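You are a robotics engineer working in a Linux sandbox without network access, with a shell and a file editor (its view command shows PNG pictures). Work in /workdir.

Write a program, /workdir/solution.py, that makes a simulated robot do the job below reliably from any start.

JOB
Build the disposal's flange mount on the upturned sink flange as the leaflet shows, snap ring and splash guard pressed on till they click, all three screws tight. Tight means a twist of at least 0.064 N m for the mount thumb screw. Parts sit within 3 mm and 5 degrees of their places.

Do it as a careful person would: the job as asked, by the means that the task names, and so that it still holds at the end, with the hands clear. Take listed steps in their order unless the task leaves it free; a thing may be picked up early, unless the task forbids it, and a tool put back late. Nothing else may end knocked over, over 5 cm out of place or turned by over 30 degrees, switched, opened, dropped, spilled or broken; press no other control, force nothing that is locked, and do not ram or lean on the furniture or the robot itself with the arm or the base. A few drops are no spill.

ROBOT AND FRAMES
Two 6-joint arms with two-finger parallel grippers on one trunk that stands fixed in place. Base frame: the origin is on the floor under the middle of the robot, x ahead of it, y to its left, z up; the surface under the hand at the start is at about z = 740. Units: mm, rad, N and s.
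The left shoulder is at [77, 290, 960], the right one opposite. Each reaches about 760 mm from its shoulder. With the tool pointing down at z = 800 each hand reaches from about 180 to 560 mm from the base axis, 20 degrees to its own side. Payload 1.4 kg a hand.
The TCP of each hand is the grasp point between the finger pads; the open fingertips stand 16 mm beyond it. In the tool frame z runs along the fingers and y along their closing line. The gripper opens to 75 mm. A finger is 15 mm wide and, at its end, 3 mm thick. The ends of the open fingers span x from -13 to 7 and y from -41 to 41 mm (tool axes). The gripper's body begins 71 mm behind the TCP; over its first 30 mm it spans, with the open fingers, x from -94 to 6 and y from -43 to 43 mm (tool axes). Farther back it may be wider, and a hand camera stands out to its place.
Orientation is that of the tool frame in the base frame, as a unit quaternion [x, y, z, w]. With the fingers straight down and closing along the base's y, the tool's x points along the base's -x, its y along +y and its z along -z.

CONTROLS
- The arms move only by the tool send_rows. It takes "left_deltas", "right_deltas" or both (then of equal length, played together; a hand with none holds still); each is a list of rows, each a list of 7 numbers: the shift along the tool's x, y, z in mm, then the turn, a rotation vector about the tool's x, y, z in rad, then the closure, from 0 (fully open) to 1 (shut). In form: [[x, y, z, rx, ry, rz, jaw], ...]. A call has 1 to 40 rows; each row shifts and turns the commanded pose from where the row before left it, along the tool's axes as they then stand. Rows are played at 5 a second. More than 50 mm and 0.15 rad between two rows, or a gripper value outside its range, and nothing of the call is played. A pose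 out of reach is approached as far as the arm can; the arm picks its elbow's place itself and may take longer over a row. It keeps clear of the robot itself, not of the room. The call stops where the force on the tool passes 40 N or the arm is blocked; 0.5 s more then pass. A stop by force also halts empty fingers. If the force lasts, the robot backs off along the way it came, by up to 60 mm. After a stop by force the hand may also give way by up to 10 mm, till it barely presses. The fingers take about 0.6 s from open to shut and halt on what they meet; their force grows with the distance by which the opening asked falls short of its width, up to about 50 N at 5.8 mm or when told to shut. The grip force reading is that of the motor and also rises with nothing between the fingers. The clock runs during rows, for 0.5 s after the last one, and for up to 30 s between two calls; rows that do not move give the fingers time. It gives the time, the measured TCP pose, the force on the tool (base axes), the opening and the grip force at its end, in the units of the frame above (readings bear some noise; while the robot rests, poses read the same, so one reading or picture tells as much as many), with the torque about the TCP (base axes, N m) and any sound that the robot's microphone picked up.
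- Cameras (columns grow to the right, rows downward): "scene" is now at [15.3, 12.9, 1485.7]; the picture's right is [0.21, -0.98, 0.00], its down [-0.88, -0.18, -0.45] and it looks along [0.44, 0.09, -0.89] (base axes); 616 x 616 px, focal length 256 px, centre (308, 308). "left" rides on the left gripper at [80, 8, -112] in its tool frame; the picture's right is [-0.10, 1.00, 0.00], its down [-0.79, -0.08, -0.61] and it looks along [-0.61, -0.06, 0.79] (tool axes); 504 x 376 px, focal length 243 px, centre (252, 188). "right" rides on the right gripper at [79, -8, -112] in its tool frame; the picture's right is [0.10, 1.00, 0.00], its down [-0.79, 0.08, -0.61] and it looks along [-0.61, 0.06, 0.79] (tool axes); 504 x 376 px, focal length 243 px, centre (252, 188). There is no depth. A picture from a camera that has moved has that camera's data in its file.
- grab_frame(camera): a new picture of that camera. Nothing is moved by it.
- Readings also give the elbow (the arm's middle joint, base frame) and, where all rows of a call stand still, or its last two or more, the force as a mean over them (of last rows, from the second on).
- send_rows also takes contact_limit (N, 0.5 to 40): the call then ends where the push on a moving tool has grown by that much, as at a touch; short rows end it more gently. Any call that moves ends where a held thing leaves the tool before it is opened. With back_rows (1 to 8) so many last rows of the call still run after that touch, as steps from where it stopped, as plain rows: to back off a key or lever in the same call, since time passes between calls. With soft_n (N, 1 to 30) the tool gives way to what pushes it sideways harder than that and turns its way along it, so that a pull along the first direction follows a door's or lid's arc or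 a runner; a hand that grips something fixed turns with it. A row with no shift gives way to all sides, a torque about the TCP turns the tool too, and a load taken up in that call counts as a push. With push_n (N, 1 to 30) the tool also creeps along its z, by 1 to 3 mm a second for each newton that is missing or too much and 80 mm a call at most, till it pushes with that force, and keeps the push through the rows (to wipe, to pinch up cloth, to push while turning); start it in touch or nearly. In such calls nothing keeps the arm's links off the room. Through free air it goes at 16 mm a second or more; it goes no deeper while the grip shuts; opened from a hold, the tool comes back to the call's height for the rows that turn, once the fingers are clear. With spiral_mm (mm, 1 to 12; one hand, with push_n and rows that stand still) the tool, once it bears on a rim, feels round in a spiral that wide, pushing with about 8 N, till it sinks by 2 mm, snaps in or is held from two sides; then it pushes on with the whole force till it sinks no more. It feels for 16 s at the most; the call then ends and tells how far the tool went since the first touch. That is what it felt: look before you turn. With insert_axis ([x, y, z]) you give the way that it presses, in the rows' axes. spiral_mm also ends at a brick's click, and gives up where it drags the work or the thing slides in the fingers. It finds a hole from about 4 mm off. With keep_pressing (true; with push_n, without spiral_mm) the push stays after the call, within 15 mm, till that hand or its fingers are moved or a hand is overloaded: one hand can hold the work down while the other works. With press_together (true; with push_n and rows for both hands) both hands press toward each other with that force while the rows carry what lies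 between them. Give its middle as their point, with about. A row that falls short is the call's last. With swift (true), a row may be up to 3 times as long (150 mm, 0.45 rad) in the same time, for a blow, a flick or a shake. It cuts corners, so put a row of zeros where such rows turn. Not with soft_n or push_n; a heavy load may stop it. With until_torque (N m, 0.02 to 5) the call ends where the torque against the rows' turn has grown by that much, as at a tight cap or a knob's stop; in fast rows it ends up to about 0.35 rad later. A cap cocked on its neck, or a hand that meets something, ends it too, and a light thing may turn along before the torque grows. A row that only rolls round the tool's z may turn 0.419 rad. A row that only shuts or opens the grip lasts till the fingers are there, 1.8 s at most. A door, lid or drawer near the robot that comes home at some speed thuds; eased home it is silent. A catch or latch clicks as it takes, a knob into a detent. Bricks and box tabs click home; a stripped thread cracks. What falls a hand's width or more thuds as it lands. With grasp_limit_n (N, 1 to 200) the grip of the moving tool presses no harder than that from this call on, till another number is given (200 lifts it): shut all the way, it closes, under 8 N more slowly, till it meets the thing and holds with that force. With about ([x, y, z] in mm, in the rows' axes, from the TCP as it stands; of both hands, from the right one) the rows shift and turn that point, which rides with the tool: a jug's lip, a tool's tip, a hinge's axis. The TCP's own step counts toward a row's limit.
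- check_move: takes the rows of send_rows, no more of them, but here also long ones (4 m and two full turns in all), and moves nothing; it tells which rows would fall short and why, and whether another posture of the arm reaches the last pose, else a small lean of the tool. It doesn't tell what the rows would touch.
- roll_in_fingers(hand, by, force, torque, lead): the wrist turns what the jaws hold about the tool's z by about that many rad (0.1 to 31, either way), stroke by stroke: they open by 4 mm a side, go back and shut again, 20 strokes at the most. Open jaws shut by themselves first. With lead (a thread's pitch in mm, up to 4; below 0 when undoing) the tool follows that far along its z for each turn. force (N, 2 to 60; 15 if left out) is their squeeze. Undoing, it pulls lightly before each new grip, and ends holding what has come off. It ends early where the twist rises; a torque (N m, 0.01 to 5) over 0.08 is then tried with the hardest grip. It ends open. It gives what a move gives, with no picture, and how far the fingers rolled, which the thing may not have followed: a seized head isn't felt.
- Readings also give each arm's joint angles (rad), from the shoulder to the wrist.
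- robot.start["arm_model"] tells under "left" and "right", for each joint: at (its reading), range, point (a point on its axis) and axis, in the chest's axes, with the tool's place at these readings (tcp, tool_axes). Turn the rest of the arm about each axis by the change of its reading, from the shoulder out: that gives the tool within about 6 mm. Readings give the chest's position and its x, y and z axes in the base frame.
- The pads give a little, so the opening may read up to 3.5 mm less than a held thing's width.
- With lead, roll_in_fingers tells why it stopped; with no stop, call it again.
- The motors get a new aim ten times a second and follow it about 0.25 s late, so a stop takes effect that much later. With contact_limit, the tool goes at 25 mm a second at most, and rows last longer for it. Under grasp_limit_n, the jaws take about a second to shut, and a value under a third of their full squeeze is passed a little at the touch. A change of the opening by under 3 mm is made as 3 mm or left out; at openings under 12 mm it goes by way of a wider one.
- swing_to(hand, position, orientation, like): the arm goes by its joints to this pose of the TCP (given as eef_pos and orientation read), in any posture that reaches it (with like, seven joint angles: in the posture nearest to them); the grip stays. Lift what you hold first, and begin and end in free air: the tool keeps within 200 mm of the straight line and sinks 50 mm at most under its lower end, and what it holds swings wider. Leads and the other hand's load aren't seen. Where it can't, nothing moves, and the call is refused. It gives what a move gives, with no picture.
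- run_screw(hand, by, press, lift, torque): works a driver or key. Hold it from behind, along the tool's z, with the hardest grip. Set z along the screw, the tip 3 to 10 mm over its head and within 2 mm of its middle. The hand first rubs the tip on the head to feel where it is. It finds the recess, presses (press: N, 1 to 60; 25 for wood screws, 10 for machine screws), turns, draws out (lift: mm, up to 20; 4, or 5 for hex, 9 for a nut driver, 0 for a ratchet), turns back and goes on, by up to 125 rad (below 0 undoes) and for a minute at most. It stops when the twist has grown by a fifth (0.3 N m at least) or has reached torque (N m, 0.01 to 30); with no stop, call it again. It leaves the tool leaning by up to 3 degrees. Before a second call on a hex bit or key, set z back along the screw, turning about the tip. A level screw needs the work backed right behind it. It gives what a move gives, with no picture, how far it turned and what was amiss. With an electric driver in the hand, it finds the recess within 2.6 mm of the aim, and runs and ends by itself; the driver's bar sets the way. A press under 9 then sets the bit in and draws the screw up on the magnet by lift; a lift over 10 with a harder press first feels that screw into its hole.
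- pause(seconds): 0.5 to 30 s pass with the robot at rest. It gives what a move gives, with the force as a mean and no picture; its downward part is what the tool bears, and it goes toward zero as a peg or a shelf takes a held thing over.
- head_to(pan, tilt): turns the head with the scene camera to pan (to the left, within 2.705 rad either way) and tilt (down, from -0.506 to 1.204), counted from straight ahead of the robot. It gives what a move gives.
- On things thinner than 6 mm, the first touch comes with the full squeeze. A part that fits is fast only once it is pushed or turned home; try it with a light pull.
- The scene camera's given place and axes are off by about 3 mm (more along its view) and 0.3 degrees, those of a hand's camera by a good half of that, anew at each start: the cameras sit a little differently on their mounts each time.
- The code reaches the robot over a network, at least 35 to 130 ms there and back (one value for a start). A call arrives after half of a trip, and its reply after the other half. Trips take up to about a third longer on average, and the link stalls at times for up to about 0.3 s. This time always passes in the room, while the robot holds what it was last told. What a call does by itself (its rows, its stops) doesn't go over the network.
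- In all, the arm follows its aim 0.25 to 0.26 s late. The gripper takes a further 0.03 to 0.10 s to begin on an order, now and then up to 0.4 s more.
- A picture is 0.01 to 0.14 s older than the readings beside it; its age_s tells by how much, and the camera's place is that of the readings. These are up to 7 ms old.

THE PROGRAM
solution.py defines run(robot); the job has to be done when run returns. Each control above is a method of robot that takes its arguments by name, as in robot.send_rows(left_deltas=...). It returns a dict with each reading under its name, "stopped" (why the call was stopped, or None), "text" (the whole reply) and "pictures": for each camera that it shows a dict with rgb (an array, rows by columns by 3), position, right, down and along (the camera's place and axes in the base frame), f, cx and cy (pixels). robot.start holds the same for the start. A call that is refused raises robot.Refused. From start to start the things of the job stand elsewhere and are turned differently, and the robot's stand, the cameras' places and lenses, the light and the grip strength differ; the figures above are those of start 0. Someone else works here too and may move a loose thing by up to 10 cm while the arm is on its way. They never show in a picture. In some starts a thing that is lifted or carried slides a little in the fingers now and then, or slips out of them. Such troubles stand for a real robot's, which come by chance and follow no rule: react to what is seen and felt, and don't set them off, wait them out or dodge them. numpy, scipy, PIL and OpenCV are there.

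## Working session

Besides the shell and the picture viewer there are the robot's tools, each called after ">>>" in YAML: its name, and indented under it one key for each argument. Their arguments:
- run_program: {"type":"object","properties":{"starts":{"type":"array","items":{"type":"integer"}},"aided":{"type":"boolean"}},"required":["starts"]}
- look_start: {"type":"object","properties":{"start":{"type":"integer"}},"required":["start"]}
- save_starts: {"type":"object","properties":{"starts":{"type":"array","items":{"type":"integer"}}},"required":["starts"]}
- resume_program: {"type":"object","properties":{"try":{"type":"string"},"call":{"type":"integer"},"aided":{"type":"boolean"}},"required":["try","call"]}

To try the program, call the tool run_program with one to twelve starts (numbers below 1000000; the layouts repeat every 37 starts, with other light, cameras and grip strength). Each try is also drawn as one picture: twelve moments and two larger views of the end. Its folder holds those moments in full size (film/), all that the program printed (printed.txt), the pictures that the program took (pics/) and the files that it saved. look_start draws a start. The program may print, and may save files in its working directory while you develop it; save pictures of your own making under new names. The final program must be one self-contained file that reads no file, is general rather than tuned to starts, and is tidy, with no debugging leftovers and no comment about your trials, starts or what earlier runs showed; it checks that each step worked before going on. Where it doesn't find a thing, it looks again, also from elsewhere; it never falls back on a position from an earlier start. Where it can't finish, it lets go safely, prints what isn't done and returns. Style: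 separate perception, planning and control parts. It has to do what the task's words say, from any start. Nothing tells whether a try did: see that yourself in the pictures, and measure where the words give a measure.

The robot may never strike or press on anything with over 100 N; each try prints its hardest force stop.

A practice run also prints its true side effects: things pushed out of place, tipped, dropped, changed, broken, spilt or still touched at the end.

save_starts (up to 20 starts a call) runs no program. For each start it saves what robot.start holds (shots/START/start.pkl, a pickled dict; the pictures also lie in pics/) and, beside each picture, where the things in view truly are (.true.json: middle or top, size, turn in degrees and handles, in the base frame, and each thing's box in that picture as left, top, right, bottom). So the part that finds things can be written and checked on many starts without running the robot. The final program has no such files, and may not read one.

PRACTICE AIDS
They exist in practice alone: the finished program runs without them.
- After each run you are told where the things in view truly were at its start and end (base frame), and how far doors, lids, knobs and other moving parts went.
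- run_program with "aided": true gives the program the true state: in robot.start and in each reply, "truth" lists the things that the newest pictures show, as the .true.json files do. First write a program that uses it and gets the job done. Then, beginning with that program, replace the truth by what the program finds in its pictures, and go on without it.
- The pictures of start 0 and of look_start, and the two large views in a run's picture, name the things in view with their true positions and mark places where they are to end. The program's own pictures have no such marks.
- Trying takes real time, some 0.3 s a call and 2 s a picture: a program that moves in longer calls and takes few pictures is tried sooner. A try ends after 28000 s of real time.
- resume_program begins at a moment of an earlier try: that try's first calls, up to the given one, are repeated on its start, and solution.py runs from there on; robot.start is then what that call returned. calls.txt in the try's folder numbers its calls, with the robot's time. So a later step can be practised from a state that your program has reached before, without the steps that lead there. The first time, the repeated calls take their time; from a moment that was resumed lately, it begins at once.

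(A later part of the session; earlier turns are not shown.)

```bash
cd /workdir && awk '$1>=548 && $1<=940' runs/049_start35/out.txt | grep -v "settle\|track\|board sup" | cut -c1-230 | head -170; cat dev/drop.py
```

```text
 548       sway [-0.5  0.4  0.1]
 550       profile 44 peak 1.20 rival 0.07
 550       held splash guard open 4.3 sup 0.80 slid [-2.65  2.05 -0.46 -0.36 -0.01  5.22] TRUE (-3 1 104 y47 t0)
 551 DROP splash guard 8 4
 552 TROUBLE dropped for a test put_on
 564       lugs sup 0.50 key 0.62 rival 0.23 n 1 [1.0 -0.3 40.1 | yaw 119.6 tilt 0.0,-0.0] TRUE (0 1 40 y0 t0)
 564       mounted splash guard sup 0.40 share 0.94 [1.5 2.2 68.2 | yaw 134.9 tilt 1.1,-3.9] TRUE (-2 5 70 y46 t11)
 567       lugs sup 0.67 key 0.75 rival 0.23 n 1 [0.6 -0.9 40.1 | yaw 119.7 tilt -0.0,0.0] TRUE (0 1 40 y0 t0)
 567       mounted splash guard sup 0.44 share 0.90 [-1.7 1.6 71.2 | yaw 135.0 tilt 1.1,-4.4] TRUE (-2 5 70 y46 t11)
 567 CHECKPOINT press the splash guard home t=999
 576       sway [ 0.3  0.1 -0.6]
 581    tips [-1.46 -0.25 93.96]
 582       press 6 [-0.4  1.2  5.8] lead 19
 583       press 8 [ 0.3 -0.8  9.5] lead 23
 584       press 10 [-0.4 -0.1 10.5] lead 27
 585       press 12 [ 0.1 -1.3 12.8] lead 32
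 586       press 14 [-0.7 -1.6 13.6] lead 36
 587       press 16 [-0.6 -0.8 16.5] lead 41
 588       press 18 [-1.3 -1.  17.5] lead 45
 589       press 20 [-0.6 -1.8 19.6] lead 49
 590       press 22 [-1.8 -0.6 21.4] lead 53
 591       press 24 [-2.6 -0.7 21.6] lead 52
 592       press 26 [-1.8 -0.6 22.8] lead 57
 593       press 28 [-1.9 -0.7 24.7] lead 61
 594       press 30 [-2.7  0.  25.8] lead 66
 595       press 32 [-1.8 -0.9 28.1] lead 70
 596       press 34 [-3.4 -1.  29.5] lead 73
 597       press 36 [-1.8 -0.4 30.6] lead 75
 601       mounted splash guard sup 0.22 share 1.00 [0.6 0.7 69.5 | yaw 135.0 tilt -0.5,0.0] TRUE (-3 8 72 y43 t10)
 622    tips [-0.41  1.32 93.8 ]
 623       press 6 [ 1.5 -0.8  9.4] lead 19
 624       press 8 [ 0.7 -1.  11.5] lead 23
 625       press 10 [ 1.  -0.1 11.5] lead 28
 626       press 12 [ 0.3 -0.1 13.8] lead 33
 627       press 14 [ 0.7 -2.  15.9] lead 37
 628       press 16 [ 0.7 -0.4 18.6] lead 41
 629       press 18 [ 1.2 -0.5 20.5] lead 46
 630       press 20 [-0.9 -0.7 21.7] lead 50
 631       press 22 [-0.2 -1.4 23.5] lead 55
 632       press 24 [-0.2 -0.9 25.7] lead 59
 633       press 26 [-0.5 -1.3 27.6] lead 63
 634       press 28 [-1.3 -1.5 29. ] lead 68
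 635       press 30 [ 0.  -1.8 30. ] lead 72
 636       press 32 [-1.5 -1.3 30.3] lead 73
 637       press 34 [ 0.  -2.4 32. ] lead 77
 638       press 36 [-1.5 -3.2 33.8] lead 82
 642       mounted splash guard sup 0.33 share 1.00 [-0.1 1.5 67.7 | yaw 135.0 tilt -1.0,0.5] TRUE (-1 6 70 y44 t12)
 663    tips [-2.04  3.93 93.79]
 664       press 6 [ 0.5 -0.7  8. ] lead 20
 665       press 8 [ 1.2 -0.8 10. ] lead 25
 666       press 10 [ 0.3 -1.1 12.4] lead 30
 667       press 12 [ 0.4 -0.4 14.8] lead 34
 668       press 14 [ 0.   0.6 15.6] lead 39
 669       press 16 [ 0.4 -0.5 18.1] lead 44
 670       press 18 [-0.4  0.1 20.4] lead 48
 671       press 20 [-1.2  0.7 19.1] lead 53
 672       press 22 [-0.5  0.1 21.8] lead 58
 673       press 24 [-0.2  0.  24.1] lead 62
 674       press 26 [-1.4  0.8 25.5] lead 67
 675       press 28 [-1.9  1.1 27.8] lead 71
 676       press 30 [-2.6  0.6 28.8] lead 73
 677       press 32 [-1.6  0.2 29.8] lead 76
 678       press 34 [-2.   0.6 32.2] lead 80
 679       press 36 [-0.9  0.5 33.9] lead 85
 683       mounted splash guard sup 0.27 share 1.00 [-0.3 2.0 69.5 | yaw 135.0 tilt 1.7,-2.8] TRUE (-1 3 70 y44 t10)
 704    tips [ 0.73 -2.08 90.93]
 705       press 6 [ 0.8 -0.4  5.3] lead 28
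 706       press 8 [-0.4  0.4  5. ] lead 36
 707       press 10 [-0.4  0.3  8.6] lead 44
 708       press 12 [-1.3 -1.  10.8] lead 52
 709       press 14 [ 0.   0.1 12.5] lead 61
 710       press 16 [-1.  -1.8 14.8] lead 69
 711       press 18 [ 0.3  0.3 16.3] lead 77
 712       press 20 [-0.6 -0.1 19.7] lead 85
 713       press 22 [-0.6 -1.3 21. ] lead 93
 714       press 24 [-1.3 -0.2 22.5] lead 100
 715       press 26 [-1.5 -0.9 23.6] lead 107
 716       press 28 [-1.5 -0.8 25.5] lead 111
 717       press 30 [-1.4 -1.5 26.8] lead 118
 718       press 32 [ 1.3  0.6 29.4] lead 126
 719    [t=1172 send_rows {}] ['stopped in row 2 (right hand): the arm was blocked (hand on something outside); the commanded pose is now the measured one']
 720       press 34 [-2.1 -1.2  3.8] lead 1
 723       mounted splash guard sup 0.32 share 1.00 [0.7 0.8 70.3 | yaw 135.0 tilt 1.4,-2.8] TRUE (-1 3 70 y45 t10)
 735       sway [ 0.3  0.4 -0.8]
 737    tips [ 1.84  0.51 94.37]
 738       press 6 [-1.  -0.1  4.7] lead 29
 739       press 8 [ 0.  -1.2  9. ] lead 37
 740       press 10 [-1.2 -0.9 10.4] lead 45
 741       press 12 [-0.6 -0.6 12.3] lead 52
 742       press 14 [-1.3 -0.4 13.8] lead 60
 743       press 16 [-1.9 -0.4 16.8] lead 68
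 744       press 18 [-0.5 -0.3 17.5] lead 75
 745       press 20 [-1.9 -0.6 17.4] lead 83
 746       press 22 [ 1.4 -0.2 18.4] lead 87
 747       press 24 [ 0.8 -0.6 20.7] lead 94
 748       press 26 [ 1.4 -1.2 23.7] lead 100
 749       press 28 [ 3.3  1.1 25.4] lead 106
 750       press 30 [ 1.2 -0.8 27. ] lead 111
 751       press 32 [ 3.2 -1.1 27.5] lead 116
 752       press 34 [ 3.1 -0.4 30.5] lead 124
 753    [t=1208 send_rows {}] ['stopped in row 2 (right hand): the arm was blocked (hand on something outside); the commanded pose is now the measured one']
 754       press 36 [ 0.  -1.1  2.5] lead 1
 757       mounted splash guard sup 0.33 share 1.00 [0.3 1.0 68.9 | yaw 135.0 tilt 0.9,-1.5] TRUE (-2 3 72 y44 t9)
 774    tips [-2.31 -0.   93.25]
 775       press 6 [1.4 0.3 8.2] lead 30
 776       press 8 [-0.5 -1.5  9.9] lead 38
 777       press 10 [ 0.5 -0.7 11.7] lead 46
 778       press 12 [-0.6 -2.1 11.6] lead 54
 779       press 14 [-1.  -1.3 14.5] lead 62
 780       press 16 [ 0.1 -0.9 17. ] lead 70
 781       press 18 [-0.8 -3.3 18.7] lead 77
 782       press 20 [-0.7 -1.9 20.6] lead 85
 783       press 22 [-1.4 -3.5 21.3] lead 93
 784       press 24 [-1.2 -3.3 23.9] lead 99
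 785       press 26 [-0.5 -4.5 25. ] lead 104
 786       press 28 [-1.1 -4.9 26. ] lead 108
 787       press 30 [-1.2 -2.5 27.2] lead 113
 788       press 32 [ 0.1 -2.6 31.1] lead 121
 789    [t=1248 send_rows {}] ['stopped in row 1 (right hand): the arm was blocked (hand on something outside); the commanded pose is now the measured one']
 790       press 34 [-0.8 -1.2  2.5] lead 1
 793       mounted splash guard sup 0.53 share 0.99 [0.5 2.8 70.8 | yaw 135.0 tilt -0.7,-5.4] TRUE (1 3 70 y45 t8)
 793 TROUBLE the splash guard did not click attempt
 814    tips [-1.15  1.   93.73]
 815       press 6 [-1.4  2.1  6.8] lead 19
 816       press 8 [-0.2  1.8  8.2] lead 23
 817       press 10 [-0.4 -0.3 11. ] lead 28
 818       press 12 [-1.8  1.  12.4] lead 32
 819       press 14 [ 0.  -1.4 15.3] lead 37
 820       press 16 [-1.4 -1.2 17.2] lead 41
 821       press 18 [-1.4 -1.2 18.1] lead 46
 822       press 20 [-1.5 -1.1 21. ] lead 50
 823       press 22 [ 0.1 -1.7 24. ] lead 54
 824       press 24 [-1.  -0.8 26.2] lead 59
 825       press 26 [-1.  -1.5 26.3] lead 63
 826       press 28 [-1.8 -0.2 29. ] lead 68
 827       press 30 [-2.4 -0.9 29.1] lead 72
 828       press 32 [-1.6 -0.6 30.3] lead 73
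 829       press 34 [-3.6 -1.3 31.4] lead 76
 830       press 36 [-2.  -1.1 33.7] lead 81
 834       mounted splash guard sup 0.76 share 0.97 [-0.1 3.9 69.6 | yaw 135.0 tilt 0.2,-8.3] TRUE (-0 3 70 y45 t8)
 855    tips [-0.27 -1.37 93.09]
 856       press 6 [ 0.7 -1.   6.3] lead 18
 857       press 8 [ 1.8 -0.6  8.1] lead 22
 858       press 10 [-0.1 -0.8 10.9] lead 27
 859       press 12 [ 0.8 -0.5 13.1] lead 31
 860       press 14 [ 0.1 -1.4 15.2] lead 36
 861       press 16 [ 0.  -0.1 15.8] lead 41
 862       press 18 [-0.4 -0.8 18.9] lead 45
 863       press 20 [ 0.  -1.3 20.1] lead 50
 864       press 22 [-0.7 -0.7 21.5] lead 54
 865       press 24 [-0.2 -0.1 25. ] lead 59
 866       press 26 [-1.8  1.  26. ] lead 63
 867       press 28 [-0.4 -1.  26.8] lead 67
 868       press 30 [-0.7 -0.8 29. ] lead 71
 869       press 32 [-0.3 -0.4 30.8] lead 74
 870       press 34 [-0.5 -0.7 31.9] lead 76
 871       press 36 [-1.3 -0.2 33.2] lead 81
 875       mounted splash guard sup 0.64 share 0.93 [0.5 3.3 70.2 | yaw 135.0 tilt -1.0,-6.5] TRUE (1 2 70 y45 t8)
 888    tips [-1.86  3.58 93.71]
 889       press 6 [ 0.4 -0.2  7.8] lead 20
 890       press 8 [ 0.6  0.  10.4] lead 25
 891       press 10 [ 0.3 -0.4 11.2] lead 29
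 892       press 12 [ 0.4 -0.9 13.3] lead 34
 893       press 14 [-0.5  0.7 14.8] lead 39
 894       press 16 [-1.3  0.7 16.1] lead 43
 895       press 18 [-2.   0.3 17.6] lead 48
 896       press 20 [-1.9  0.9 18.8] lead 53
 897       press 22 [-2.5  1.2 21.1] lead 58
 898       press 24 [-1.4  0.4 23.9] lead 62
 899       press 26 [-1.1 -0.6 25.1] lead 66

# drops each ring once over the neck, off centre
_lower = Worker.lower; _dropped = set(); _rng = []
def _drop(self):
    load = self.load
    if load.part in _dropped or load.part is THUMB_SCREW: return _lower(self)
    _dropped.add(load.part)
    if not _rng: _rng.append(np.random.default_rng(int(abs(self.bench.board[0, 3] * 1000))))
    r = _rng[0]; a = r.uniform(0, 6.3); d = r.choice([2, 4, 8, 15, 30, 55]); h = r.choice([4, 15, 30])
    try: load.hand.move(load.tool_for(self.goal(load.part.entry + h, (d * math.cos(a), d * math.sin(a)))))
    except Trouble: pass
    LOG('DROP', load.part.name, d, h)
    load.hand.grip(load.hand.opening + 16); load.hand.report = 'left the tool'; raise Trouble('dropped for a test')
Worker.lower = _drop
_steps = Job.steps
Job.steps = lambda self: [s for s in _steps(self) if 'screw' not in s[0] and 'straight' not in s[0]]
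```

```bash
cd /workdir && cat dev/s10.py dev/lib.py dev/vm.py; python3 dev/s10.py 2>&1 | tail -30; ls runs | sed 's/_.*//' | uniq -c | tail -12
```

```text
"""support of the seat checks"""
import re,sys,glob,collections,numpy as np
st=collections.defaultdict(list)
for f in sorted(sum((glob.glob('runs/%s_start*/out.txt'%r) for r in sys.argv[1:]),[])):
    step=''
    for l in open(f):
        if 'CHECKPOINT' in l: step=l.split()[2]
        m=re.search(r'mounted ([a-z ]+) sup (\S+) share (\S+) \[(\S+) (\S+) (\S+) \| yaw \S+ tilt (\S+),(\S+)\]',l)
        if m: st[(step,m[1])].append((float(m[2]),float(m[3]),float(m[6]),np.hypot(float(m[7]),float(m[8])),f.split('/')[1],l[:4]))
        m=re.search(r'held ([a-z ]+) open \S+ sup (\S+)',l)
        if m: st[('held',m[1])].append((float(m[2]),0,0,0,f.split('/')[1],l[:4]))
for k,v in sorted(st.items()):
    s=np.array([a[:4] for a in v]); print(k,len(v),'sup',np.percentile(s[:,0],[0,2,10,50,100]).round(2),'share',s[:,1].min(),'z',s[:,2].min(),s[:,2].max(),'tilt %.1f'%s[:,3].max())
    print('     ',[(a[0],a[4][4:],a[5]) for a in sorted(v)[:7]])
import pickle, glob, sys, time, os
from PIL import Image
def LOG(*a): pass
for _f in sorted(glob.glob('/workdir/src/[a-y]_*.py')): exec(compile(open(_f).read(), _f, 'exec'))
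np.set_printoptions(precision=2, suppress=True, linewidth=170)
def load(f):
    d = pickle.load(open(f, 'rb')); d['pic'] = list(d['pictures'].values())[0]; return d
def rundir(run): return run if run.startswith("/") else "/workdir/runs/" + run if os.path.isdir("/workdir/runs/" + run) else glob.glob("/workdir/runs/%s*" % run)[0]
def kept(run, n):
    d = pickle.load(open('%s/p%04d.pkl' % (rundir(run), n), 'rb')); d['pic']['rgb'] = d['rgb'] = cv2.imdecode(d['png'], 1)
    d['view'] = View(d['pic'], d['camera'], d['side'], d['opening']); return d
def shown(run):
    o = []
    with open(rundir(run) + '/shown.pkl', 'rb') as f:
        while True:
            try: n, tag, items = pickle.load(f)
            except EOFError: return o
            o.append((n, tag, [(globals()[s], T) for s, T in items if s in globals()]))
def truth(d, name): return [t for t in d['truth'] or [] if t['name'].endswith(name)]
def overlay(view, rgb, items, sc=3, crop=True, size=None, dot=14):
    im = cv2.resize(rgb, None, fx=sc, fy=sc, interpolation=cv2.INTER_CUBIC); allp = [np.zeros((0, 2))]
    for k, (shape, frame, *o) in enumerate(items):
        rows, px, out = view.expect(shape, frame, *(o or [[(s, T) for j, (s, T, *_) in enumerate(items) if j != k]]))
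        if shape is not BOARD or len(items) == 1: allp.append(px)
        for (u, v), r in zip(px, rows): cv2.circle(im, (int((u * sc - .5) * 16), int((v * sc - .5) * 16)), dot, (255, 0, 255) if not r[13] else (0, 255, 255), -1, cv2.LINE_AA, 4)
    px = np.vstack(allp)
    if crop and len(px):
        a = np.maximum((px.min(0) - 20) * sc, 0).astype(int); b = ((px.max(0) + 20) * sc).astype(int); im = im[a[1]:b[1], a[0]:b[0]]
    if size: k = size / max(im.shape[:2]); im = cv2.resize(im, None, fx=k, fy=k, interpolation=cv2.INTER_AREA if k < 1 else cv2.INTER_CUBIC)
    return im
def sheet(ims, cols, out='/workdir/m.png', rot=True, labels=None):
    H = max(m.shape[0] for m in ims); W = max(m.shape[1] for m in ims)
    o = np.zeros((H * ((len(ims) + cols - 1) // cols), W * cols, 3), np.uint8)
    for i, m in enumerate(ims):
        m = np.ascontiguousarray(m[::-1, ::-1] if rot else m)
        if labels: cv2.putText(m, str(labels[i]), (3, 14), 0, 0.5, (255, 255, 0), 1, cv2.LINE_AA)
        o[(i // cols) * H:(i // cols) * H + m.shape[0], (i % cols) * W:(i % cols) * W + m.shape[1]] = m
    Image.fromarray(o).save(out)
ORIGIN = {'upturned sink flange': (0, 0, -37), 'mounting ring': (0, -6.5, -8), 'backup ring': (0, 0, -6),'fiber gasket': (-8, 0, -8), 'snap ring': (-1, 0, -7.5), 'splash guard': (0, 0, -10.5), 'mount thumb screw': (0, 0, -25.5)}
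def true_frame(t): return level(*t['centre'], t['yaw'] * DEG) @ shift(*ORIGIN[t['name']])
def fmt(T): return '[%.1f %.1f %.1f | yaw %.1f tilt %.1f,%.1f]' % (*T[:3, 3], yaw_of(T if T[2, 2] > 0 else T @ DOWN) / DEG, *(T[:2, 2] * np.sign(T[2, 2]) / DEG))
def rawview(pic, side, opening):
    return View(pic, pose(Rotation.from_matrix(np.c_[pic['right'], pic['down'], pic['along']]).as_matrix(), pic['position']), side, opening)
def restore(path):
    named = {k: v for k, v in globals().items() if isinstance(v, (Shape, Part))} | {k + str(i): p for k, v in globals().items() if isinstance(v, Part) for i, p in enumerate([*v.pinches, v.spare]) if p}
    class U(pickle.Unpickler):
        def persistent_load(self, k): return None if k == 'robot' else (named | globals())[k.split()[-1]]
    return U(open(path, 'rb')).load()[1]
"""vm.py cols mode(f=full, c=crop, r=raw full, z=raw crop) RUN sel... [RUN sel...]; sel = n | a:b | tag"""
exec(open('/workdir/dev/lib.py').read())
cols, mode = int(sys.argv[1]), sys.argv[2]; ims, labels = [], []
for a in sys.argv[3:]:
    if '_start' in a:
        run = a; S = shown(run); ns = sorted(int(f[-8:-4]) for f in glob.glob(rundir(run) + '/p[0-9]*.pkl')); continue
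    if ':' in a: lo, hi = map(int, a.split(':')); sel = [n for n in ns if lo <= n <= hi]
    elif a.isdigit(): sel = [max(n for n in ns if n <= int(a))]
    else: sel = sorted({n for n, tag, _ in S if a in tag})
    for n in sel:
        d = kept(run, n); mine = [(t, i) for m, t, i in S if m == n]; items = {}
        for t, i in mine:
            for k, (s, T) in enumerate(i): items[(id(s), *(np.round(T[:2, 3] / 30) if s in (SCREW, SCREW_IN_SLEEVE) else ()))] = (s, T)
        W = min(1000, 2000 // cols)
        im = overlay(d['view'], d['rgb'], list(items.values()), 3 if mode in 'cz' else 2, mode in 'cz', W, dot=0 if mode in 'rz' else 14) if mode != 'r' else cv2.resize(d['rgb'], None, fx=W / 504, fy=W / 504, interpolation=cv2.INTER_CUBIC)
        if mode == 'z':
            import itertools as _i
            px = np.vstack([np.zeros((0, 2))] + [d['view'].expect(s, T)[1] for s, T in items.values() if s is not BOARD or len(items) == 1]); im = d['rgb']
            if len(px): a_ = np.maximum(px.min(0) - 20, 0).astype(int); b_ = (px.max(0) + 20).astype(int); im = im[a_[1]:b_[1], a_[0]:b_[0]]
            k = W / max(im.shape[:2]); im = cv2.resize(im, None, fx=k, fy=k, interpolation=cv2.INTER_CUBIC)
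        if mode in 'fr': im = im[:int(im.shape[0] * .8)]
        ims.append(im); labels.append('%s %d %s' % (run.split('_')[-1], n, mine[-1][0] if mine else ''))
sheet(ims, cols, labels=labels)
      4 038
      2 039
      8 040
      1 041
      1 042
      1 043
     10 044
      1 045
     12 046
     12 047
     12 048
      4 049
```

```bash
cd /workdir && python3 dev/s10.py 046 047 048 | cut -c1-260; python3 dev/vm.py 4 f 049_start7 580 617 663 767 049_start35 564 567 243 255
```

```text
('held', 'backup ring') 156 sup [0.16 0.77 0.86 0.92 0.98] share 0.0 z 0.0 0.0 tilt 0.0
      [(0.16, 'start28', ' 166'), (0.7, 'start24', ' 148'), (0.7, 'start16', ' 144'), (0.77, 'start17', ' 200'), (0.8, 'start13', ' 199'), (0.8, 'start17', ' 208'), (0.82, 'start13', ' 193')]
('held', 'fiber gasket') 189 sup [0.53 0.61 0.63 0.72 0.94] share 0.0 z 0.0 0.0 tilt 0.0
      [(0.53, 'start17', ' 155'), (0.54, 'start35', '  97'), (0.58, 'start29', ' 109'), (0.6, 'start19', ' 119'), (0.61, 'start18', ' 147'), (0.61, 'start17', ' 164'), (0.61, 'start22', ' 132')]
('held', 'mounting ring') 167 sup [0.54 0.59 0.66 0.75 0.85] share 0.0 z 0.0 0.0 tilt 0.0
      [(0.54, 'start30', ' 235'), (0.57, 'start30', ' 239'), (0.59, 'start18', ' 253'), (0.59, 'start21', ' 187'), (0.59, 'start30', ' 225'), (0.6, 'start30', ' 242'), (0.62, 'start28', ' 303')]
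('held', 'snap ring') 164 sup [0.39 0.45 0.62 0.77 0.93] share 0.0 z 0.0 0.0 tilt 0.0
      [(0.39, 'start34', ' 318'), (0.41, 'start14', ' 364'), (0.41, 'start35', ' 244'), (0.44, 'start28', ' 386'), (0.48, 'start22', ' 366'), (0.5, 'start18', ' 301'), (0.55, 'start26', ' 260')]
('held', 'splash guard') 134 sup [0.62 0.65 0.67 0.76 0.93] share 0.0 z 0.0 0.0 tilt 0.0
      [(0.62, 'start27', ' 976'), (0.63, 'start32', ' 959'), (0.64, 'start21', ' 869'), (0.65, 'start21', ' 863'), (0.65, 'start27', ' 966'), (0.65, 'start27', ' 979'), (0.65, 'start28', '1066')]
('held', 'thumb screw') 458 sup [0.45 0.57 0.67 0.8  0.92] share 0.0 z 0.0 0.0 tilt 0.0
      [(0.45, 'start22', ' 517'), (0.47, 'start22', ' 509'), (0.5, 'start22', ' 523'), (0.51, 'start28', ' 680'), (0.52, 'start22', ' 452'), (0.52, 'start22', ' 500'), (0.53, 'start22', ' 531')]
('press', 'snap ring') 31 sup [0.78 0.79 0.81 0.84 0.95] share 0.27 z 56.5 57.5 tilt 2.0
      [(0.78, 'start27', ' 320'), (0.79, 'start20', ' 334'), (0.8, 'start36', ' 393'), (0.81, 'start21', ' 284'), (0.81, 'start32', ' 365'), (0.82, 'start24', ' 310'), (0.82, 'start15', ' 321')]
('press', 'splash guard') 30 sup [0.68 0.7  0.73 0.77 0.82] share 0.85 z 64.7 66.3 tilt 0.6
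      [(0.68, 'start26', ' 973'), (0.72, 'start36', '1094'), (0.72, 'start5', '1024'), (0.73, 'start17', '1024'), (0.73, 'start16', ' 834'), (0.73, 'start35', ' 913'), (0.73, 'start16', ' 901')]
('put', 'backup ring') 34 sup [0.65 0.69 0.73 0.82 0.9 ] share 0.46 z 37.1 37.7 tilt 0.9
      [(0.65, 'start17', ' 218'), (0.71, 'start19', ' 199'), (0.72, 'start36', ' 160'), (0.73, 'start13', ' 208'), (0.74, 'start29', ' 176'), (0.74, 'start26', ' 158'), (0.74, 'start0', ' 161')]
('put', 'fiber gasket') 36 sup [0.73 0.75 0.78 0.82 0.96] share 0.06 z 32.2 36.1 tilt 1.2
      [(0.73, 'start13', ' 155'), (0.76, 'start29', ' 128'), (0.76, 'start17', ' 173'), (0.76, 'start21', ' 113'), (0.79, 'start33', ' 116'), (0.81, 'start15', ' 114'), (0.81, 'start26', ' 112')]
('put', 'mounting ring') 34 sup [0.63 0.64 0.67 0.77 0.88] share 0.22 z 40.1 41.9 tilt 1.7
      [(0.63, 'start36', ' 221'), (0.64, 'start28', ' 311'), (0.64, 'start21', ' 206'), (0.67, 'start18', ' 275'), (0.67, 'start30', ' 247'), (0.68, 'start32', ' 275'), (0.69, 'start34', ' 265')]
('put', 'snap ring') 31 sup [0.58 0.58 0.65 0.72 0.93] share 0.06 z 56.3 59.7 tilt 1.3
      [(0.58, 'start27', ' 283'), (0.58, 'start24', ' 281'), (0.64, 'start30', ' 321'), (0.65, 'start1', ' 369'), (0.66, 'start12', ' 342'), (0.66, 'start17', ' 380'), (0.67, 'start23', ' 261')]
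('put', 'splash guard') 29 sup [0.6  0.62 0.68 0.76 0.87] share 0.83 z 64.8 66.6 tilt 1.0
      [(0.6, 'start21', ' 877'), (0.63, 'start17', ' 991'), (0.67, 'start0', '1018'), (0.68, 'start18', ' 954'), (0.68, 'start36', '1063'), (0.68, 'start5', ' 973'), (0.69, 'start32', ' 981')]
('put', 'thumb screw') 92 sup [0.37 0.56 0.64 0.76 0.9 ] share 0.78 z 43.3 50.4 tilt 2.1
      [(0.37, 'start22', ' 536'), (0.51, 'start22', ' 547'), (0.57, 'start18', ' 783'), (0.59, 'start32', ' 422'), (0.6, 'start18', ' 408'), (0.61, 'start34', ' 405'), (0.62, 'start18', ' 592')]
('tighten', 'thumb screw') 1258 sup [0.36 0.59 0.65 0.75 0.93] share 0.66 z 38.5 49.7 tilt 2.9
      [(0.36, 'start22', ' 599'), (0.42, 'start22', ' 552'), (0.42, 'start22', ' 605'), (0.43, 'start22', ' 556'), (0.44, 'start22', ' 573'), (0.46, 'start22', ' 584'), (0.46, 'start22', ' 567')]
```

View /workdir/m.png

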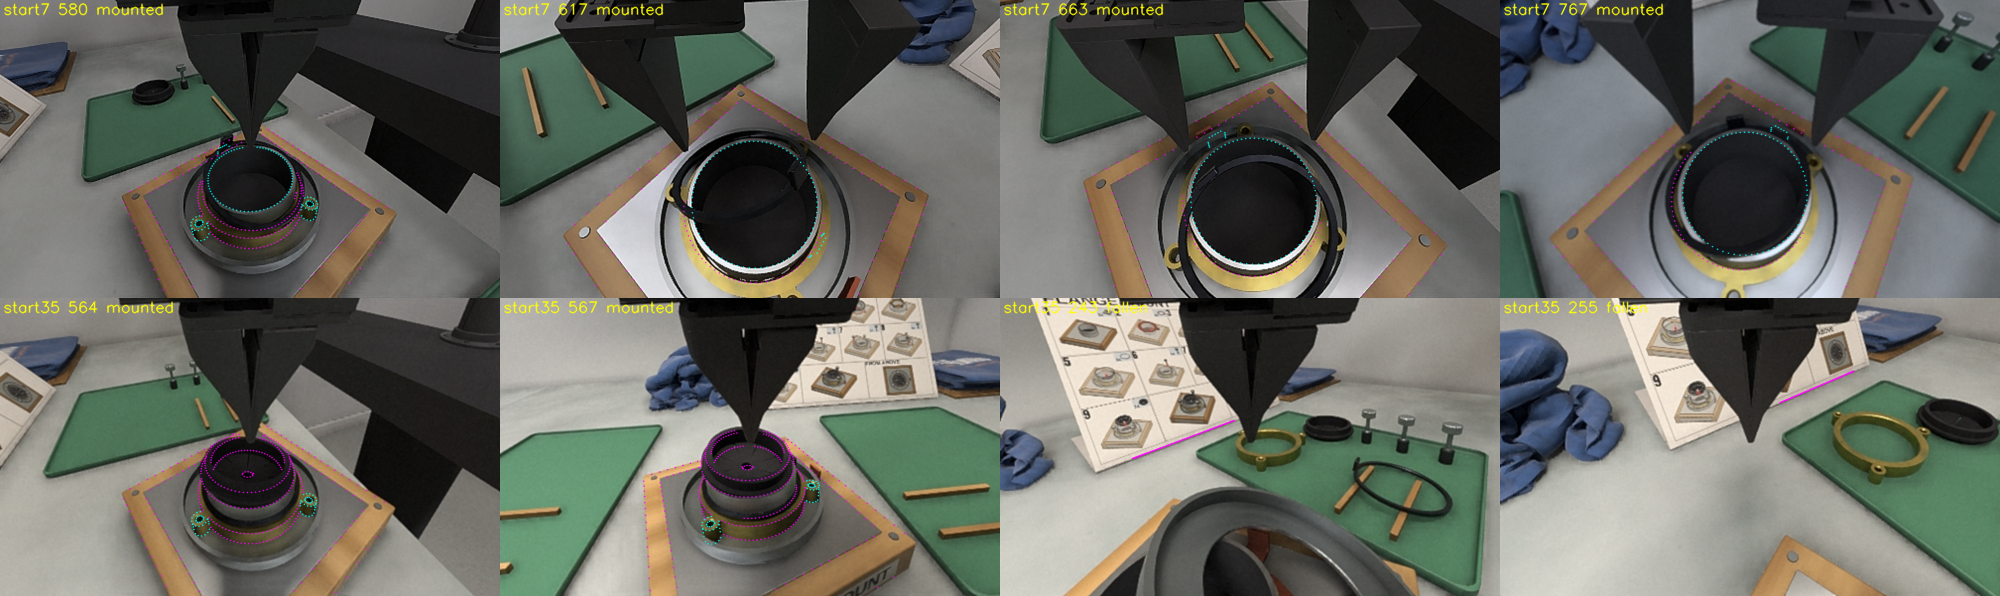

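```bash
cd /workdir && for s in 16 21 35 7; do echo == $s; grep "DROP\|  mounted\|CHECKPOINT p" runs/049_start$s/out.txt | cut -c1-170 | awk '/press the snap/{c++} {print}' | head -60; done | head -190
```

```text
== 16
  65 CHECKPOINT put on the fiber gasket t=109
 101 DROP fiber gasket 4 30
 113       mounted fiber gasket sup 0.37 share 0.46 [-1.0 0.4 41.0 | yaw -1.2 tilt 0.5,0.9] TRUE (3 -6 63 y0 t27)
 116       mounted fiber gasket sup 0.13 share 0.48 [0.6 -0.3 37.9 | yaw -4.4 tilt -1.2,-0.2] TRUE (3 -6 63 y0 t27)
 119       mounted fiber gasket sup 0.28 share 0.48 [-1.3 0.9 38.1 | yaw -3.3 tilt 0.5,1.5] TRUE (3 -6 63 y0 t27)
 195       mounted fiber gasket sup 0.78 share 0.47 [0.4 0.7 33.5 | yaw 0.0 tilt -0.5,1.3] TRUE (0 1 34 y0 t0)
 195 CHECKPOINT put on the backup ring t=318
 227 DROP backup ring 15 30
 242       mounted backup ring sup 0.25 share 0.53 [-0.3 0.2 36.4 | yaw 180.0 tilt 2.3,0.7] TRUE (15 4 70 y96 t18)
 245       mounted backup ring sup 0.14 share 0.55 [0.6 -1.8 37.8 | yaw 180.0 tilt -0.1,1.0] TRUE (15 4 70 y96 t18)
 292       mounted backup ring sup 0.92 share 0.52 [0.1 -0.5 37.2 | yaw -165.0 tilt -0.2,-0.1] TRUE (1 -0 37 y119 t0)
 292 CHECKPOINT put on the mounting ring t=469
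 320 DROP mounting ring 8 30
 329       mounted mounting ring sup 0.39 share 0.37 [-0.0 1.2 39.2 | yaw -121.4 tilt -0.9,-0.3] TRUE (4 -5 63 y123 t26)
 332       mounted mounting ring sup 0.20 share 0.44 [0.5 -0.2 42.4 | yaw -119.0 tilt -0.5,-0.5] TRUE (4 -5 63 y123 t26)
 335       mounted mounting ring sup 0.19 share 0.44 [0.3 0.1 40.0 | yaw -122.1 tilt 1.1,-1.9] TRUE (4 -5 63 y123 t26)
 410       mounted mounting ring sup 0.72 share 0.47 [-0.4 -0.6 40.8 | yaw 118.8 tilt 0.0,0.6] TRUE (-0 -1 40 y119 t0)
 410 CHECKPOINT put on the snap ring t=658
 442 DROP snap ring 2 30
 451       mounted snap ring sup 0.70 share 0.43 [0.4 -0.3 58.1 | yaw 0.0 tilt 0.6,-0.3] TRUE (-0 -0 58 y-3 t0)
 451 CHECKPOINT press the snap ring home t=718
 482       mounted snap ring sup 0.82 share 0.32 [0.1 -0.2 57.4 | yaw -0.0 tilt -0.4,-0.2] TRUE (-0 -0 56 y-3 t0)
 482 CHECKPOINT put on the splash guard t=753
 510 DROP splash guard 4 4
 520       mounted splash guard sup 0.36 share 0.93 [-0.6 0.5 69.7 | yaw -0.0 tilt 0.4,1.2] TRUE (2 3 72 y-90 t8)
 523       mounted splash guard sup 0.46 share 0.92 [1.0 0.8 68.1 | yaw -0.0 tilt -3.9,-0.4] TRUE (2 3 72 y-90 t8)
 523 CHECKPOINT press the splash guard home t=815
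 558       mounted splash guard sup 0.77 share 1.00 [3.4 2.8 69.5 | yaw 0.0 tilt -6.5,-4.4] TRUE (2 3 72 y-90 t8)
 589       mounted splash guard sup 0.68 share 0.89 [-0.1 0.2 65.2 | yaw 0.0 tilt -0.1,-0.6] TRUE (0 0 66 y-92 t0)
== 21
  65 CHECKPOINT put on the fiber gasket t=98
  95 DROP fiber gasket 15 15
 105       mounted fiber gasket sup 0.06 share 0.43 [0.1 -0.1 33.8 | yaw 0.5 tilt -0.5,-0.2] TRUE (5 -20 64 y2 t33)
 108       mounted fiber gasket sup 0.11 share 0.45 [-0.1 -0.5 33.9 | yaw -2.7 tilt 0.2,-0.4] TRUE (5 -20 64 y2 t33)
 111       mounted fiber gasket sup 0.14 share 0.46 [-0.6 0.1 34.8 | yaw 1.8 tilt 0.1,-0.0] TRUE (5 -20 64 y2 t33)
 156       mounted fiber gasket sup 0.83 share 0.44 [-0.0 1.2 33.6 | yaw 0.0 tilt -0.4,0.8] TRUE (1 1 34 y1 t0)
 156 CHECKPOINT put on the backup ring t=241
 185 DROP backup ring 55 4
 195       mounted backup ring sup 0.25 share 0.60 [-0.3 0.7 38.6 | yaw -165.0 tilt -0.3,2.0] TRUE (-24 52 61 y-164 t26)
 198       mounted backup ring sup 0.25 share 0.47 [-0.2 0.1 35.5 | yaw -165.0 tilt 0.4,0.0] TRUE (-24 52 61 y-164 t26)
 201       mounted backup ring sup 0.34 share 0.52 [0.9 0.2 34.5 | yaw -165.0 tilt -0.8,1.1] TRUE (-24 52 61 y-164 t26)
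 257       mounted backup ring sup 0.73 share 0.53 [0.6 -0.7 37.4 | yaw 165.0 tilt 0.5,0.3] TRUE (0 0 37 y-163 t0)
 257 CHECKPOINT put on the mounting ring t=396
 285 DROP mounting ring 2 30
 295       mounted mounting ring sup 0.13 share 0.49 [0.5 -0.5 41.5 | yaw -121.1 tilt -0.4,-0.3] TRUE (5 6 67 y124 t27)
 298       mounted mounting ring sup 0.19 share 0.41 [-0.3 0.3 39.5 | yaw -117.4 tilt -0.4,1.2] TRUE (5 6 67 y124 t27)
 301       mounted mounting ring sup 0.13 share 0.48 [1.0 -0.1 41.7 | yaw -117.9 tilt -0.1,-0.7] TRUE (5 6 67 y124 t27)
 412       mounted mounting ring sup 0.76 share 0.50 [0.4 -0.1 41.0 | yaw 119.9 tilt -0.0,-0.5] TRUE (1 1 40 y120 t0)
 412 CHECKPOINT put on the snap ring t=716
 464 DROP snap ring 4 15
 477       mounted snap ring sup 0.42 share 0.38 [1.4 -0.2 61.1 | yaw 0.0 tilt -1.8,-0.2] TRUE (10 4 70 y-5 t18)
 480       mounted snap ring sup 0.33 share 0.35 [-0.2 0.7 60.5 | yaw 0.0 tilt -0.3,-2.2] TRUE (10 4 70 y-5 t18)
 483       mounted snap ring sup 0.44 share 0.35 [0.9 0.5 61.2 | yaw 0.0 tilt -0.1,-0.0] TRUE (10 4 70 y-5 t18)
 483 CHECKPOINT press the snap ring home t=823
 519       mounted snap ring sup 0.47 share 0.38 [1.0 -0.5 58.1 | yaw -0.0 tilt -0.4,-0.2] TRUE (8 -3 68 y2 t17)
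 558       mounted snap ring sup 0.62 share 0.31 [0.4 0.8 59.1 | yaw -0.0 tilt 1.0,-0.8] TRUE (1 0 64 y-1 t10)
 586       mounted snap ring sup 0.86 share 0.31 [0.1 -0.1 57.1 | yaw -0.0 tilt -1.2,-0.5] TRUE (0 1 56 y-1 t0)
 586 CHECKPOINT put on the splash guard t=944
 616 DROP splash guard 30 15
 628       mounted splash guard sup 0.24 share 0.94 [0.5 0.2 69.6 | yaw -0.0 tilt 0.7,0.5] TRUE (30 12 74 y-90 t1)
 631       mounted splash guard sup 0.18 share 0.94 [0.2 0.6 66.5 | yaw -0.0 tilt -0.0,2.1] TRUE (30 12 74 y-90 t1)
 634       mounted splash guard sup 0.26 share 0.94 [0.4 0.2 69.6 | yaw -0.0 tilt 1.0,-1.3] TRUE (30 12 74 y-90 t1)
 674       mounted splash guard sup 0.66 share 0.90 [1.3 -0.0 65.4 | yaw 180.0 tilt 1.3,-0.6] TRUE (0 1 68 y-90 t0)
 674 CHECKPOINT press the splash guard home t=1081
 705       mounted splash guard sup 0.79 share 0.86 [0.1 -0.3 65.4 | yaw 180.0 tilt -0.0,0.1] TRUE (0 0 66 y-90 t0)
== 35
  69 CHECKPOINT put on the fiber gasket t=108
 106 DROP fiber gasket 8 15
 115       mounted fiber gasket sup 0.09 share 0.41 [0.2 0.0 35.8 | yaw -0.1 tilt -0.6,-0.0] TRUE (6 -9 62 y6 t32)
 118       mounted fiber gasket sup 0.29 share 0.45 [0.3 0.1 37.6 | yaw 0.6 tilt -1.5,-0.8] TRUE (6 -9 62 y6 t32)
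 121       mounted fiber gasket sup 0.05 share 0.35 [-0.1 -0.4 34.0 | yaw -0.0 tilt 0.3,0.0] TRUE (6 -9 62 y6 t32)
 179       mounted fiber gasket sup 0.76 share 0.37 [0.5 -0.3 33.2 | yaw -0.8 tilt -0.2,0.2] TRUE (0 -0 34 y-1 t0)
 179 CHECKPOINT put on the backup ring t=306
 215 DROP backup ring 55 4
 225       mounted backup ring sup 0.16 share 0.57 [0.4 -0.6 38.4 | yaw 30.0 tilt 0.5,-0.2] TRUE (34 -38 62 y27 t25)
 231       mounted backup ring sup 0.21 share 0.51 [0.1 -1.7 34.3 | yaw 30.0 tilt 0.7,1.6] TRUE (34 -38 62 y27 t25)
 321       mounted backup ring sup 0.75 share 0.61 [-0.1 0.0 37.4 | yaw 60.0 tilt -0.4,-0.1] TRUE (0 1 37 y16 t0)
 321 CHECKPOINT put on the mounting ring t=629
 352 DROP mounting ring 15 4
 365       mounted mounting ring sup 0.19 share 0.38 [-0.9 -1.1 39.8 | yaw 122.9 tilt -0.2,0.8] TRUE (-18 11 64 y1 t27)
 368       mounted mounting ring sup 0.13 share 0.44 [0.2 -0.2 41.1 | yaw 121.1 tilt -0.9,-0.1] TRUE (-18 11 64 y1 t27)
 371       mounted mounting ring sup 0.16 share 0.32 [0.3 0.2 39.3 | yaw 118.2 tilt 0.7,-0.3] TRUE (-18 11 64 y1 t27)
 412       mounted mounting ring sup 0.70 share 0.51 [0.1 -0.4 40.8 | yaw 120.0 tilt -0.6,-0.4] TRUE (0 1 40 y0 t0)
 412 CHECKPOINT put on the snap ring t=781
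 471 DROP snap ring 55 15
 483       mounted snap ring sup 0.98 share 0.34 [-0.5 -0.2 58.0 | yaw -0.0 tilt -0.9,0.1] TRUE (-1 1 58 y3 t0)
 483 CHECKPOINT press the snap ring home t=884
 514       mounted snap ring sup 0.83 share 0.32 [0.1 -0.2 57.1 | yaw -0.0 tilt 0.0,-0.2] TRUE (-1 1 56 y3 t0)
 514 CHECKPOINT put on the splash guard t=923
 551 DROP splash guard 8 4
 564       mounted splash guard sup 0.40 share 0.94 [1.5 2.2 68.2 | yaw 134.9 tilt 1.1,-3.9] TRUE (-2 5 70 y46 t11)
 567       mounted splash guard sup 0.44 share 0.90 [-1.7 1.6 71.2 | yaw 135.0 tilt 1.1,-4.4] TRUE (-2 5 70 y46 t11)
 567 CHECKPOINT press the splash guard home t=999
 601       mounted splash guard sup 0.22 share 1.00 [0.6 0.7 69.5 | yaw 135.0 tilt -0.5,0.0] TRUE (-3 8 72 y43 t10)
 642       mounted splash guard sup 0.33 share 1.00 [-0.1 1.5 67.7 | yaw 135.0 tilt -1.0,0.5] TRUE (-1 6 70 y44 t12)
 683       mounted splash guard sup 0.27 share 1.00 [-0.3 2.0 69.5 | yaw 135.0 tilt 1.7,-2.8] TRUE (-1 3 70 y44 t10)
 723       mounted splash guard sup 0.32 share 1.00 [0.7 0.8 70.3 | yaw 135.0 tilt 1.4,-2.8] TRUE (-1 3 70 y45 t10)
 757       mounted splash guard sup 0.33 share 1.00 [0.3 1.0 68.9 | yaw 135.0 tilt 0.9,-1.5] TRUE (-2 3 72 y44 t9)
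 793       mounted splash guard sup 0.53 share 0.99 [0.5 2.8 70.8 | yaw 135.0 tilt -0.7,-5.4] TRUE (1 3 70 y45 t8)
 834       mounted splash guard sup 0.76 share 0.97 [-0.1 3.9 69.6 | yaw 135.0 tilt 0.2,-8.3] TRUE (-0 3 70 y45 t8)
 875       mounted splash guard sup 0.64 share 0.93 [0.5 3.3 70.2 | yaw 135.0 tilt -1.0,-6.5] TRUE (1 2 70 y45 t8)
 908       mounted splash guard sup 0.77 share 0.99 [0.6 4.0 69.7 | yaw 135.0 tilt -0.1,-6.7] TRUE (1 2 72 y44 t7)
 936       mounted splash guard sup 0.74 share 0.89 [0.7 0.4 65.3 | yaw 135.0 tilt 0.1,0.5] TRUE (0 0 66 y45 t0)
== 7
  66 CHECKPOINT put on the fiber gasket t=102
  99 DROP fiber gasket 2 4
 110       mounted fiber gasket sup 0.29 share 0.46 [1.4 -0.8 46.0 | yaw -0.0 tilt 0.0,1.1] TRUE (-2 -2 66 y-1 t18)
 113       mounted fiber gasket sup 0.08 share 0.46 [0.1 0.0 35.3 | yaw -1.1 tilt 0.5,-0.0] TRUE (-2 -2 66 y-1 t18)
 116       mounted fiber gasket sup 0.30 share 0.36 [1.3 -0.3 43.1 | yaw -0.0 tilt 2.9,0.4] TRUE (-2 -2 66 y-1 t18)
 157       mounted fiber gasket sup 0.82 share 0.39 [-0.7 0.4 32.6 | yaw -0.1 tilt -0.1,0.1] TRUE (0 -1 34 y0 t0)
 157 CHECKPOINT put on the backup ring t=245
 187 DROP backup ring 15 4
 197       mounted backup ring sup 0.31 share 0.60 [-1.1 -0.9 37.3 | yaw 135.0 tilt -2.3,-3.3] TRUE (-15 -2 67 y49 t29)
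 200       mounted backup ring sup 0.24 share 0.54 [-0.7 0.2 37.0 | yaw 135.0 tilt -1.0,-0.6] TRUE (-15 -2 67 y49 t29)
 204       mounted backup ring sup 0.26 share 0.59 [-1.4 -0.6 38.7 | yaw 135.0 tilt -0.8,-1.0] TRUE (-15 -2 67 y49 t29)
 247       mounted backup ring sup 0.82 share 0.56 [0.3 -0.4 37.3 | yaw 135.0 tilt 0.0,0.1] TRUE (1 -1 37 y104 t0)
 247 CHECKPOINT put on the mounting ring t=366
 318 DROP mounting ring 8 4
 330       mounted mounting ring sup 0.18 share 0.44 [0.1 0.1 40.6 | yaw -118.7 tilt 0.3,0.3] TRUE (11 4 68 y119 t31)
 333       mounted mounting ring sup 0.30 share 0.33 [-0.0 0.1 38.4 | yaw -122.6 tilt 1.9,-0.1] TRUE (11 4 68 y119 t31)
 336       mounted mounting ring sup 0.23 share 0.50 [-0.5 0.4 43.1 | yaw -119.4 tilt 0.3,1.1] TRUE (11 4 68 y119 t31)
 433       mounted mounting ring sup 0.22 share 0.51 [-0.4 0.4 43.1 | yaw -119.3 tilt 0.1,0.9] TRUE (11 4 68 y119 t31)
 436       mounted mounting ring sup 0.19 share 0.48 [0.6 -0.4 41.9 | yaw -123.1 tilt 2.9,-1.4] TRUE (11 4 68 y119 t31)
 439       mounted mounting ring sup 0.10 share 0.52 [0.1 -0.0 42.5 | yaw -119.0 tilt -0.4,0.2] TRUE (11 4 68 y119 t31)
 524       mounted mounting ring sup 0.86 share 0.31 [0.0 -0.5 40.6 | yaw 120.1 tilt 0.1,0.0] TRUE (1 -1 40 y121 t0)
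 524 CHECKPOINT put on the snap ring t=841
 567 DROP snap ring 4 4
 580       mounted snap ring sup 0.55 share 0.33 [0.3 -1.5 58.8 | yaw 0.0 tilt -1.9,-1.7] TRUE (-6 -3 70 y0 t13)
 580 CHECKPOINT press the snap ring home t=924
 617       mounted snap ring sup 0.27 share 0.29 [-1.7 1.9 57.0 | yaw 0.0 tilt -0.2,-0.0] TRUE (-24 11 64 y12 t33)
 663       mounted snap ring sup 0.34 share 0.27 [3.0 -2.2 57.1 | yaw 0.0 tilt 0.1,0.2] TRUE (-24 11 64 y12 t33)
 697       mounted snap ring sup 0.26 share 0.28 [0.5 3.2 57.0 | yaw -0.0 tilt 0.2,-0.0] TRUE (-24 11 64 y13 t33)
 733       mounted snap ring sup 0.25 share 0.30 [-2.3 -1.0 57.5 | yaw 0.0 tilt -0.3,-0.2] TRUE (-24 12 64 y13 t33)
 767       mounted snap ring sup 0.51 share 0.30 [1.0 3.2 58.4 | yaw -0.0 tilt 0.5,0.5] TRUE (2 9 68 y37 t17)
 806       mounted snap ring sup 0.40 share 0.29 [-2.8 0.4 58.2 | yaw -0.0 tilt 0.3,-0.8] TRUE (-24 12 64 y43 t32)
 851       mounted snap ring sup 0.28 share 0.30 [-2.0 1.7 57.3 | yaw 0.0 tilt 0.0,0.1] TRUE (-25 10 64 y47 t32)
 887       mounted snap ring sup 0.33 share 0.28 [2.7 -2.0 57.1 | yaw -0.0 tilt 0.1,-0.0] TRUE (-25 11 64 y46 t32)
 924       mounted snap ring sup 0.27 share 0.28 [0.2 2.9 57.0 | yaw -0.0 tilt -0.1,-0.1] TRUE (-24 10 64 y46 t32)
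 962       mounted snap ring sup 0.23 share 0.30 [-2.5 -1.6 57.6 | yaw 0.0 tilt -0.4,-0.2] TRUE (-24 10 64 y46 t32)
1010       mounted snap ring sup 0.52 share 0.27 [0.5 3.6 57.0 | yaw -0.0 tilt 2.3,0.7] TRUE (1 9 70 y95 t17)
1042       mounted snap ring sup 0.41 share 0.27 [-2.8 -0.3 57.0 | yaw -0.0 tilt 0.6,-0.3] TRUE (-23 14 64 y80 t32)
1096       mounted snap ring sup 0.29 share 0.29 [-1.9 2.0 56.9 | yaw 0.0 tilt -0.2,0.0] TRUE (-20 12 64 y84 t33)
1130       mounted snap ring sup 0.31 share 0.28 [3.0 -1.9 57.2 | yaw -0.0 tilt 0.1,0.0] TRUE (-21 13 64 y84 t33)
1167       mounted snap ring sup 0.28 share 0.28 [0.2 3.2 57.0 | yaw -0.0 tilt 0.1,-0.1] TRUE (-20 12 64 y84 t33)
1211       mounted snap ring sup 0.23 share 0.29 [-1.6 -2.0 57.0 | yaw 0.0 tilt 0.0,0.2] TRUE (-21 13 64 y86 t33)
1249       mounted snap ring sup 0.39 share 0.29 [1.2 3.3 58.6 | yaw -0.0 tilt 0.5,0.1] TRUE (1 10 70 y116 t17)
1290       mounted snap ring sup 0.37 share 0.30 [-2.4 1.7 57.9 | yaw -0.0 tilt 0.8,-0.4] TRUE (-2 8 68 y112 t17)
1335       mounted snap ring sup 0.35 share 0.30 [-1.1 1.8 57.4 | yaw 0.0 tilt -0.0,-0.2] TRUE (-2 6 68 y112 t16)
1371       mounted snap ring sup 0.48 share 0.32 [2.2 1.4 57.6 | yaw 0.0 tilt 1.8,0.5] TRUE (4 2 68 y116 t16)
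1403       mounted snap ring sup 0.79 share 0.31 [-0.0 -0.1 57.2 | yaw 0.0 tilt 0.1,-0.2] TRUE (0 -1 56 y116 t0)
1403 CHECKPOINT put on the splash guard t=1890
1435 DROP splash guard 30 4
1448       mounted splash guard sup 0.21 share 0.93 [0.5 0.4 70.4 | yaw -45.0 tilt 0.9,1.7] TRUE (23 16 74 y-134 t1)
1451       mounted splash guard sup 0.23 share 0.93 [0.4 0.5 68.4 | yaw -45.0 tilt -0.0,-0.1] TRUE (23 16 74 y-134 t1)
1454       mounted splash guard sup 0.23 share 0.94 [0.8 0.3 67.8 | yaw -45.0 tilt 0.5,-0.2] TRUE (23 16 74 y-134 t1)
1503       mounted splash guard sup 0.76 share 0.93 [-0.8 -1.2 65.8 | yaw 45.0 tilt -0.7,-0.8] TRUE (0 0 68 y180 t0)
1503 CHECKPOINT press the splash guard home t=2031
1535       mounted splash guard sup 0.79 share 0.90 [-0.4 -0.3 65.8 | yaw 45.0 tilt 0.3,0.1] TRUE (0 0 66 y180 t0)
```

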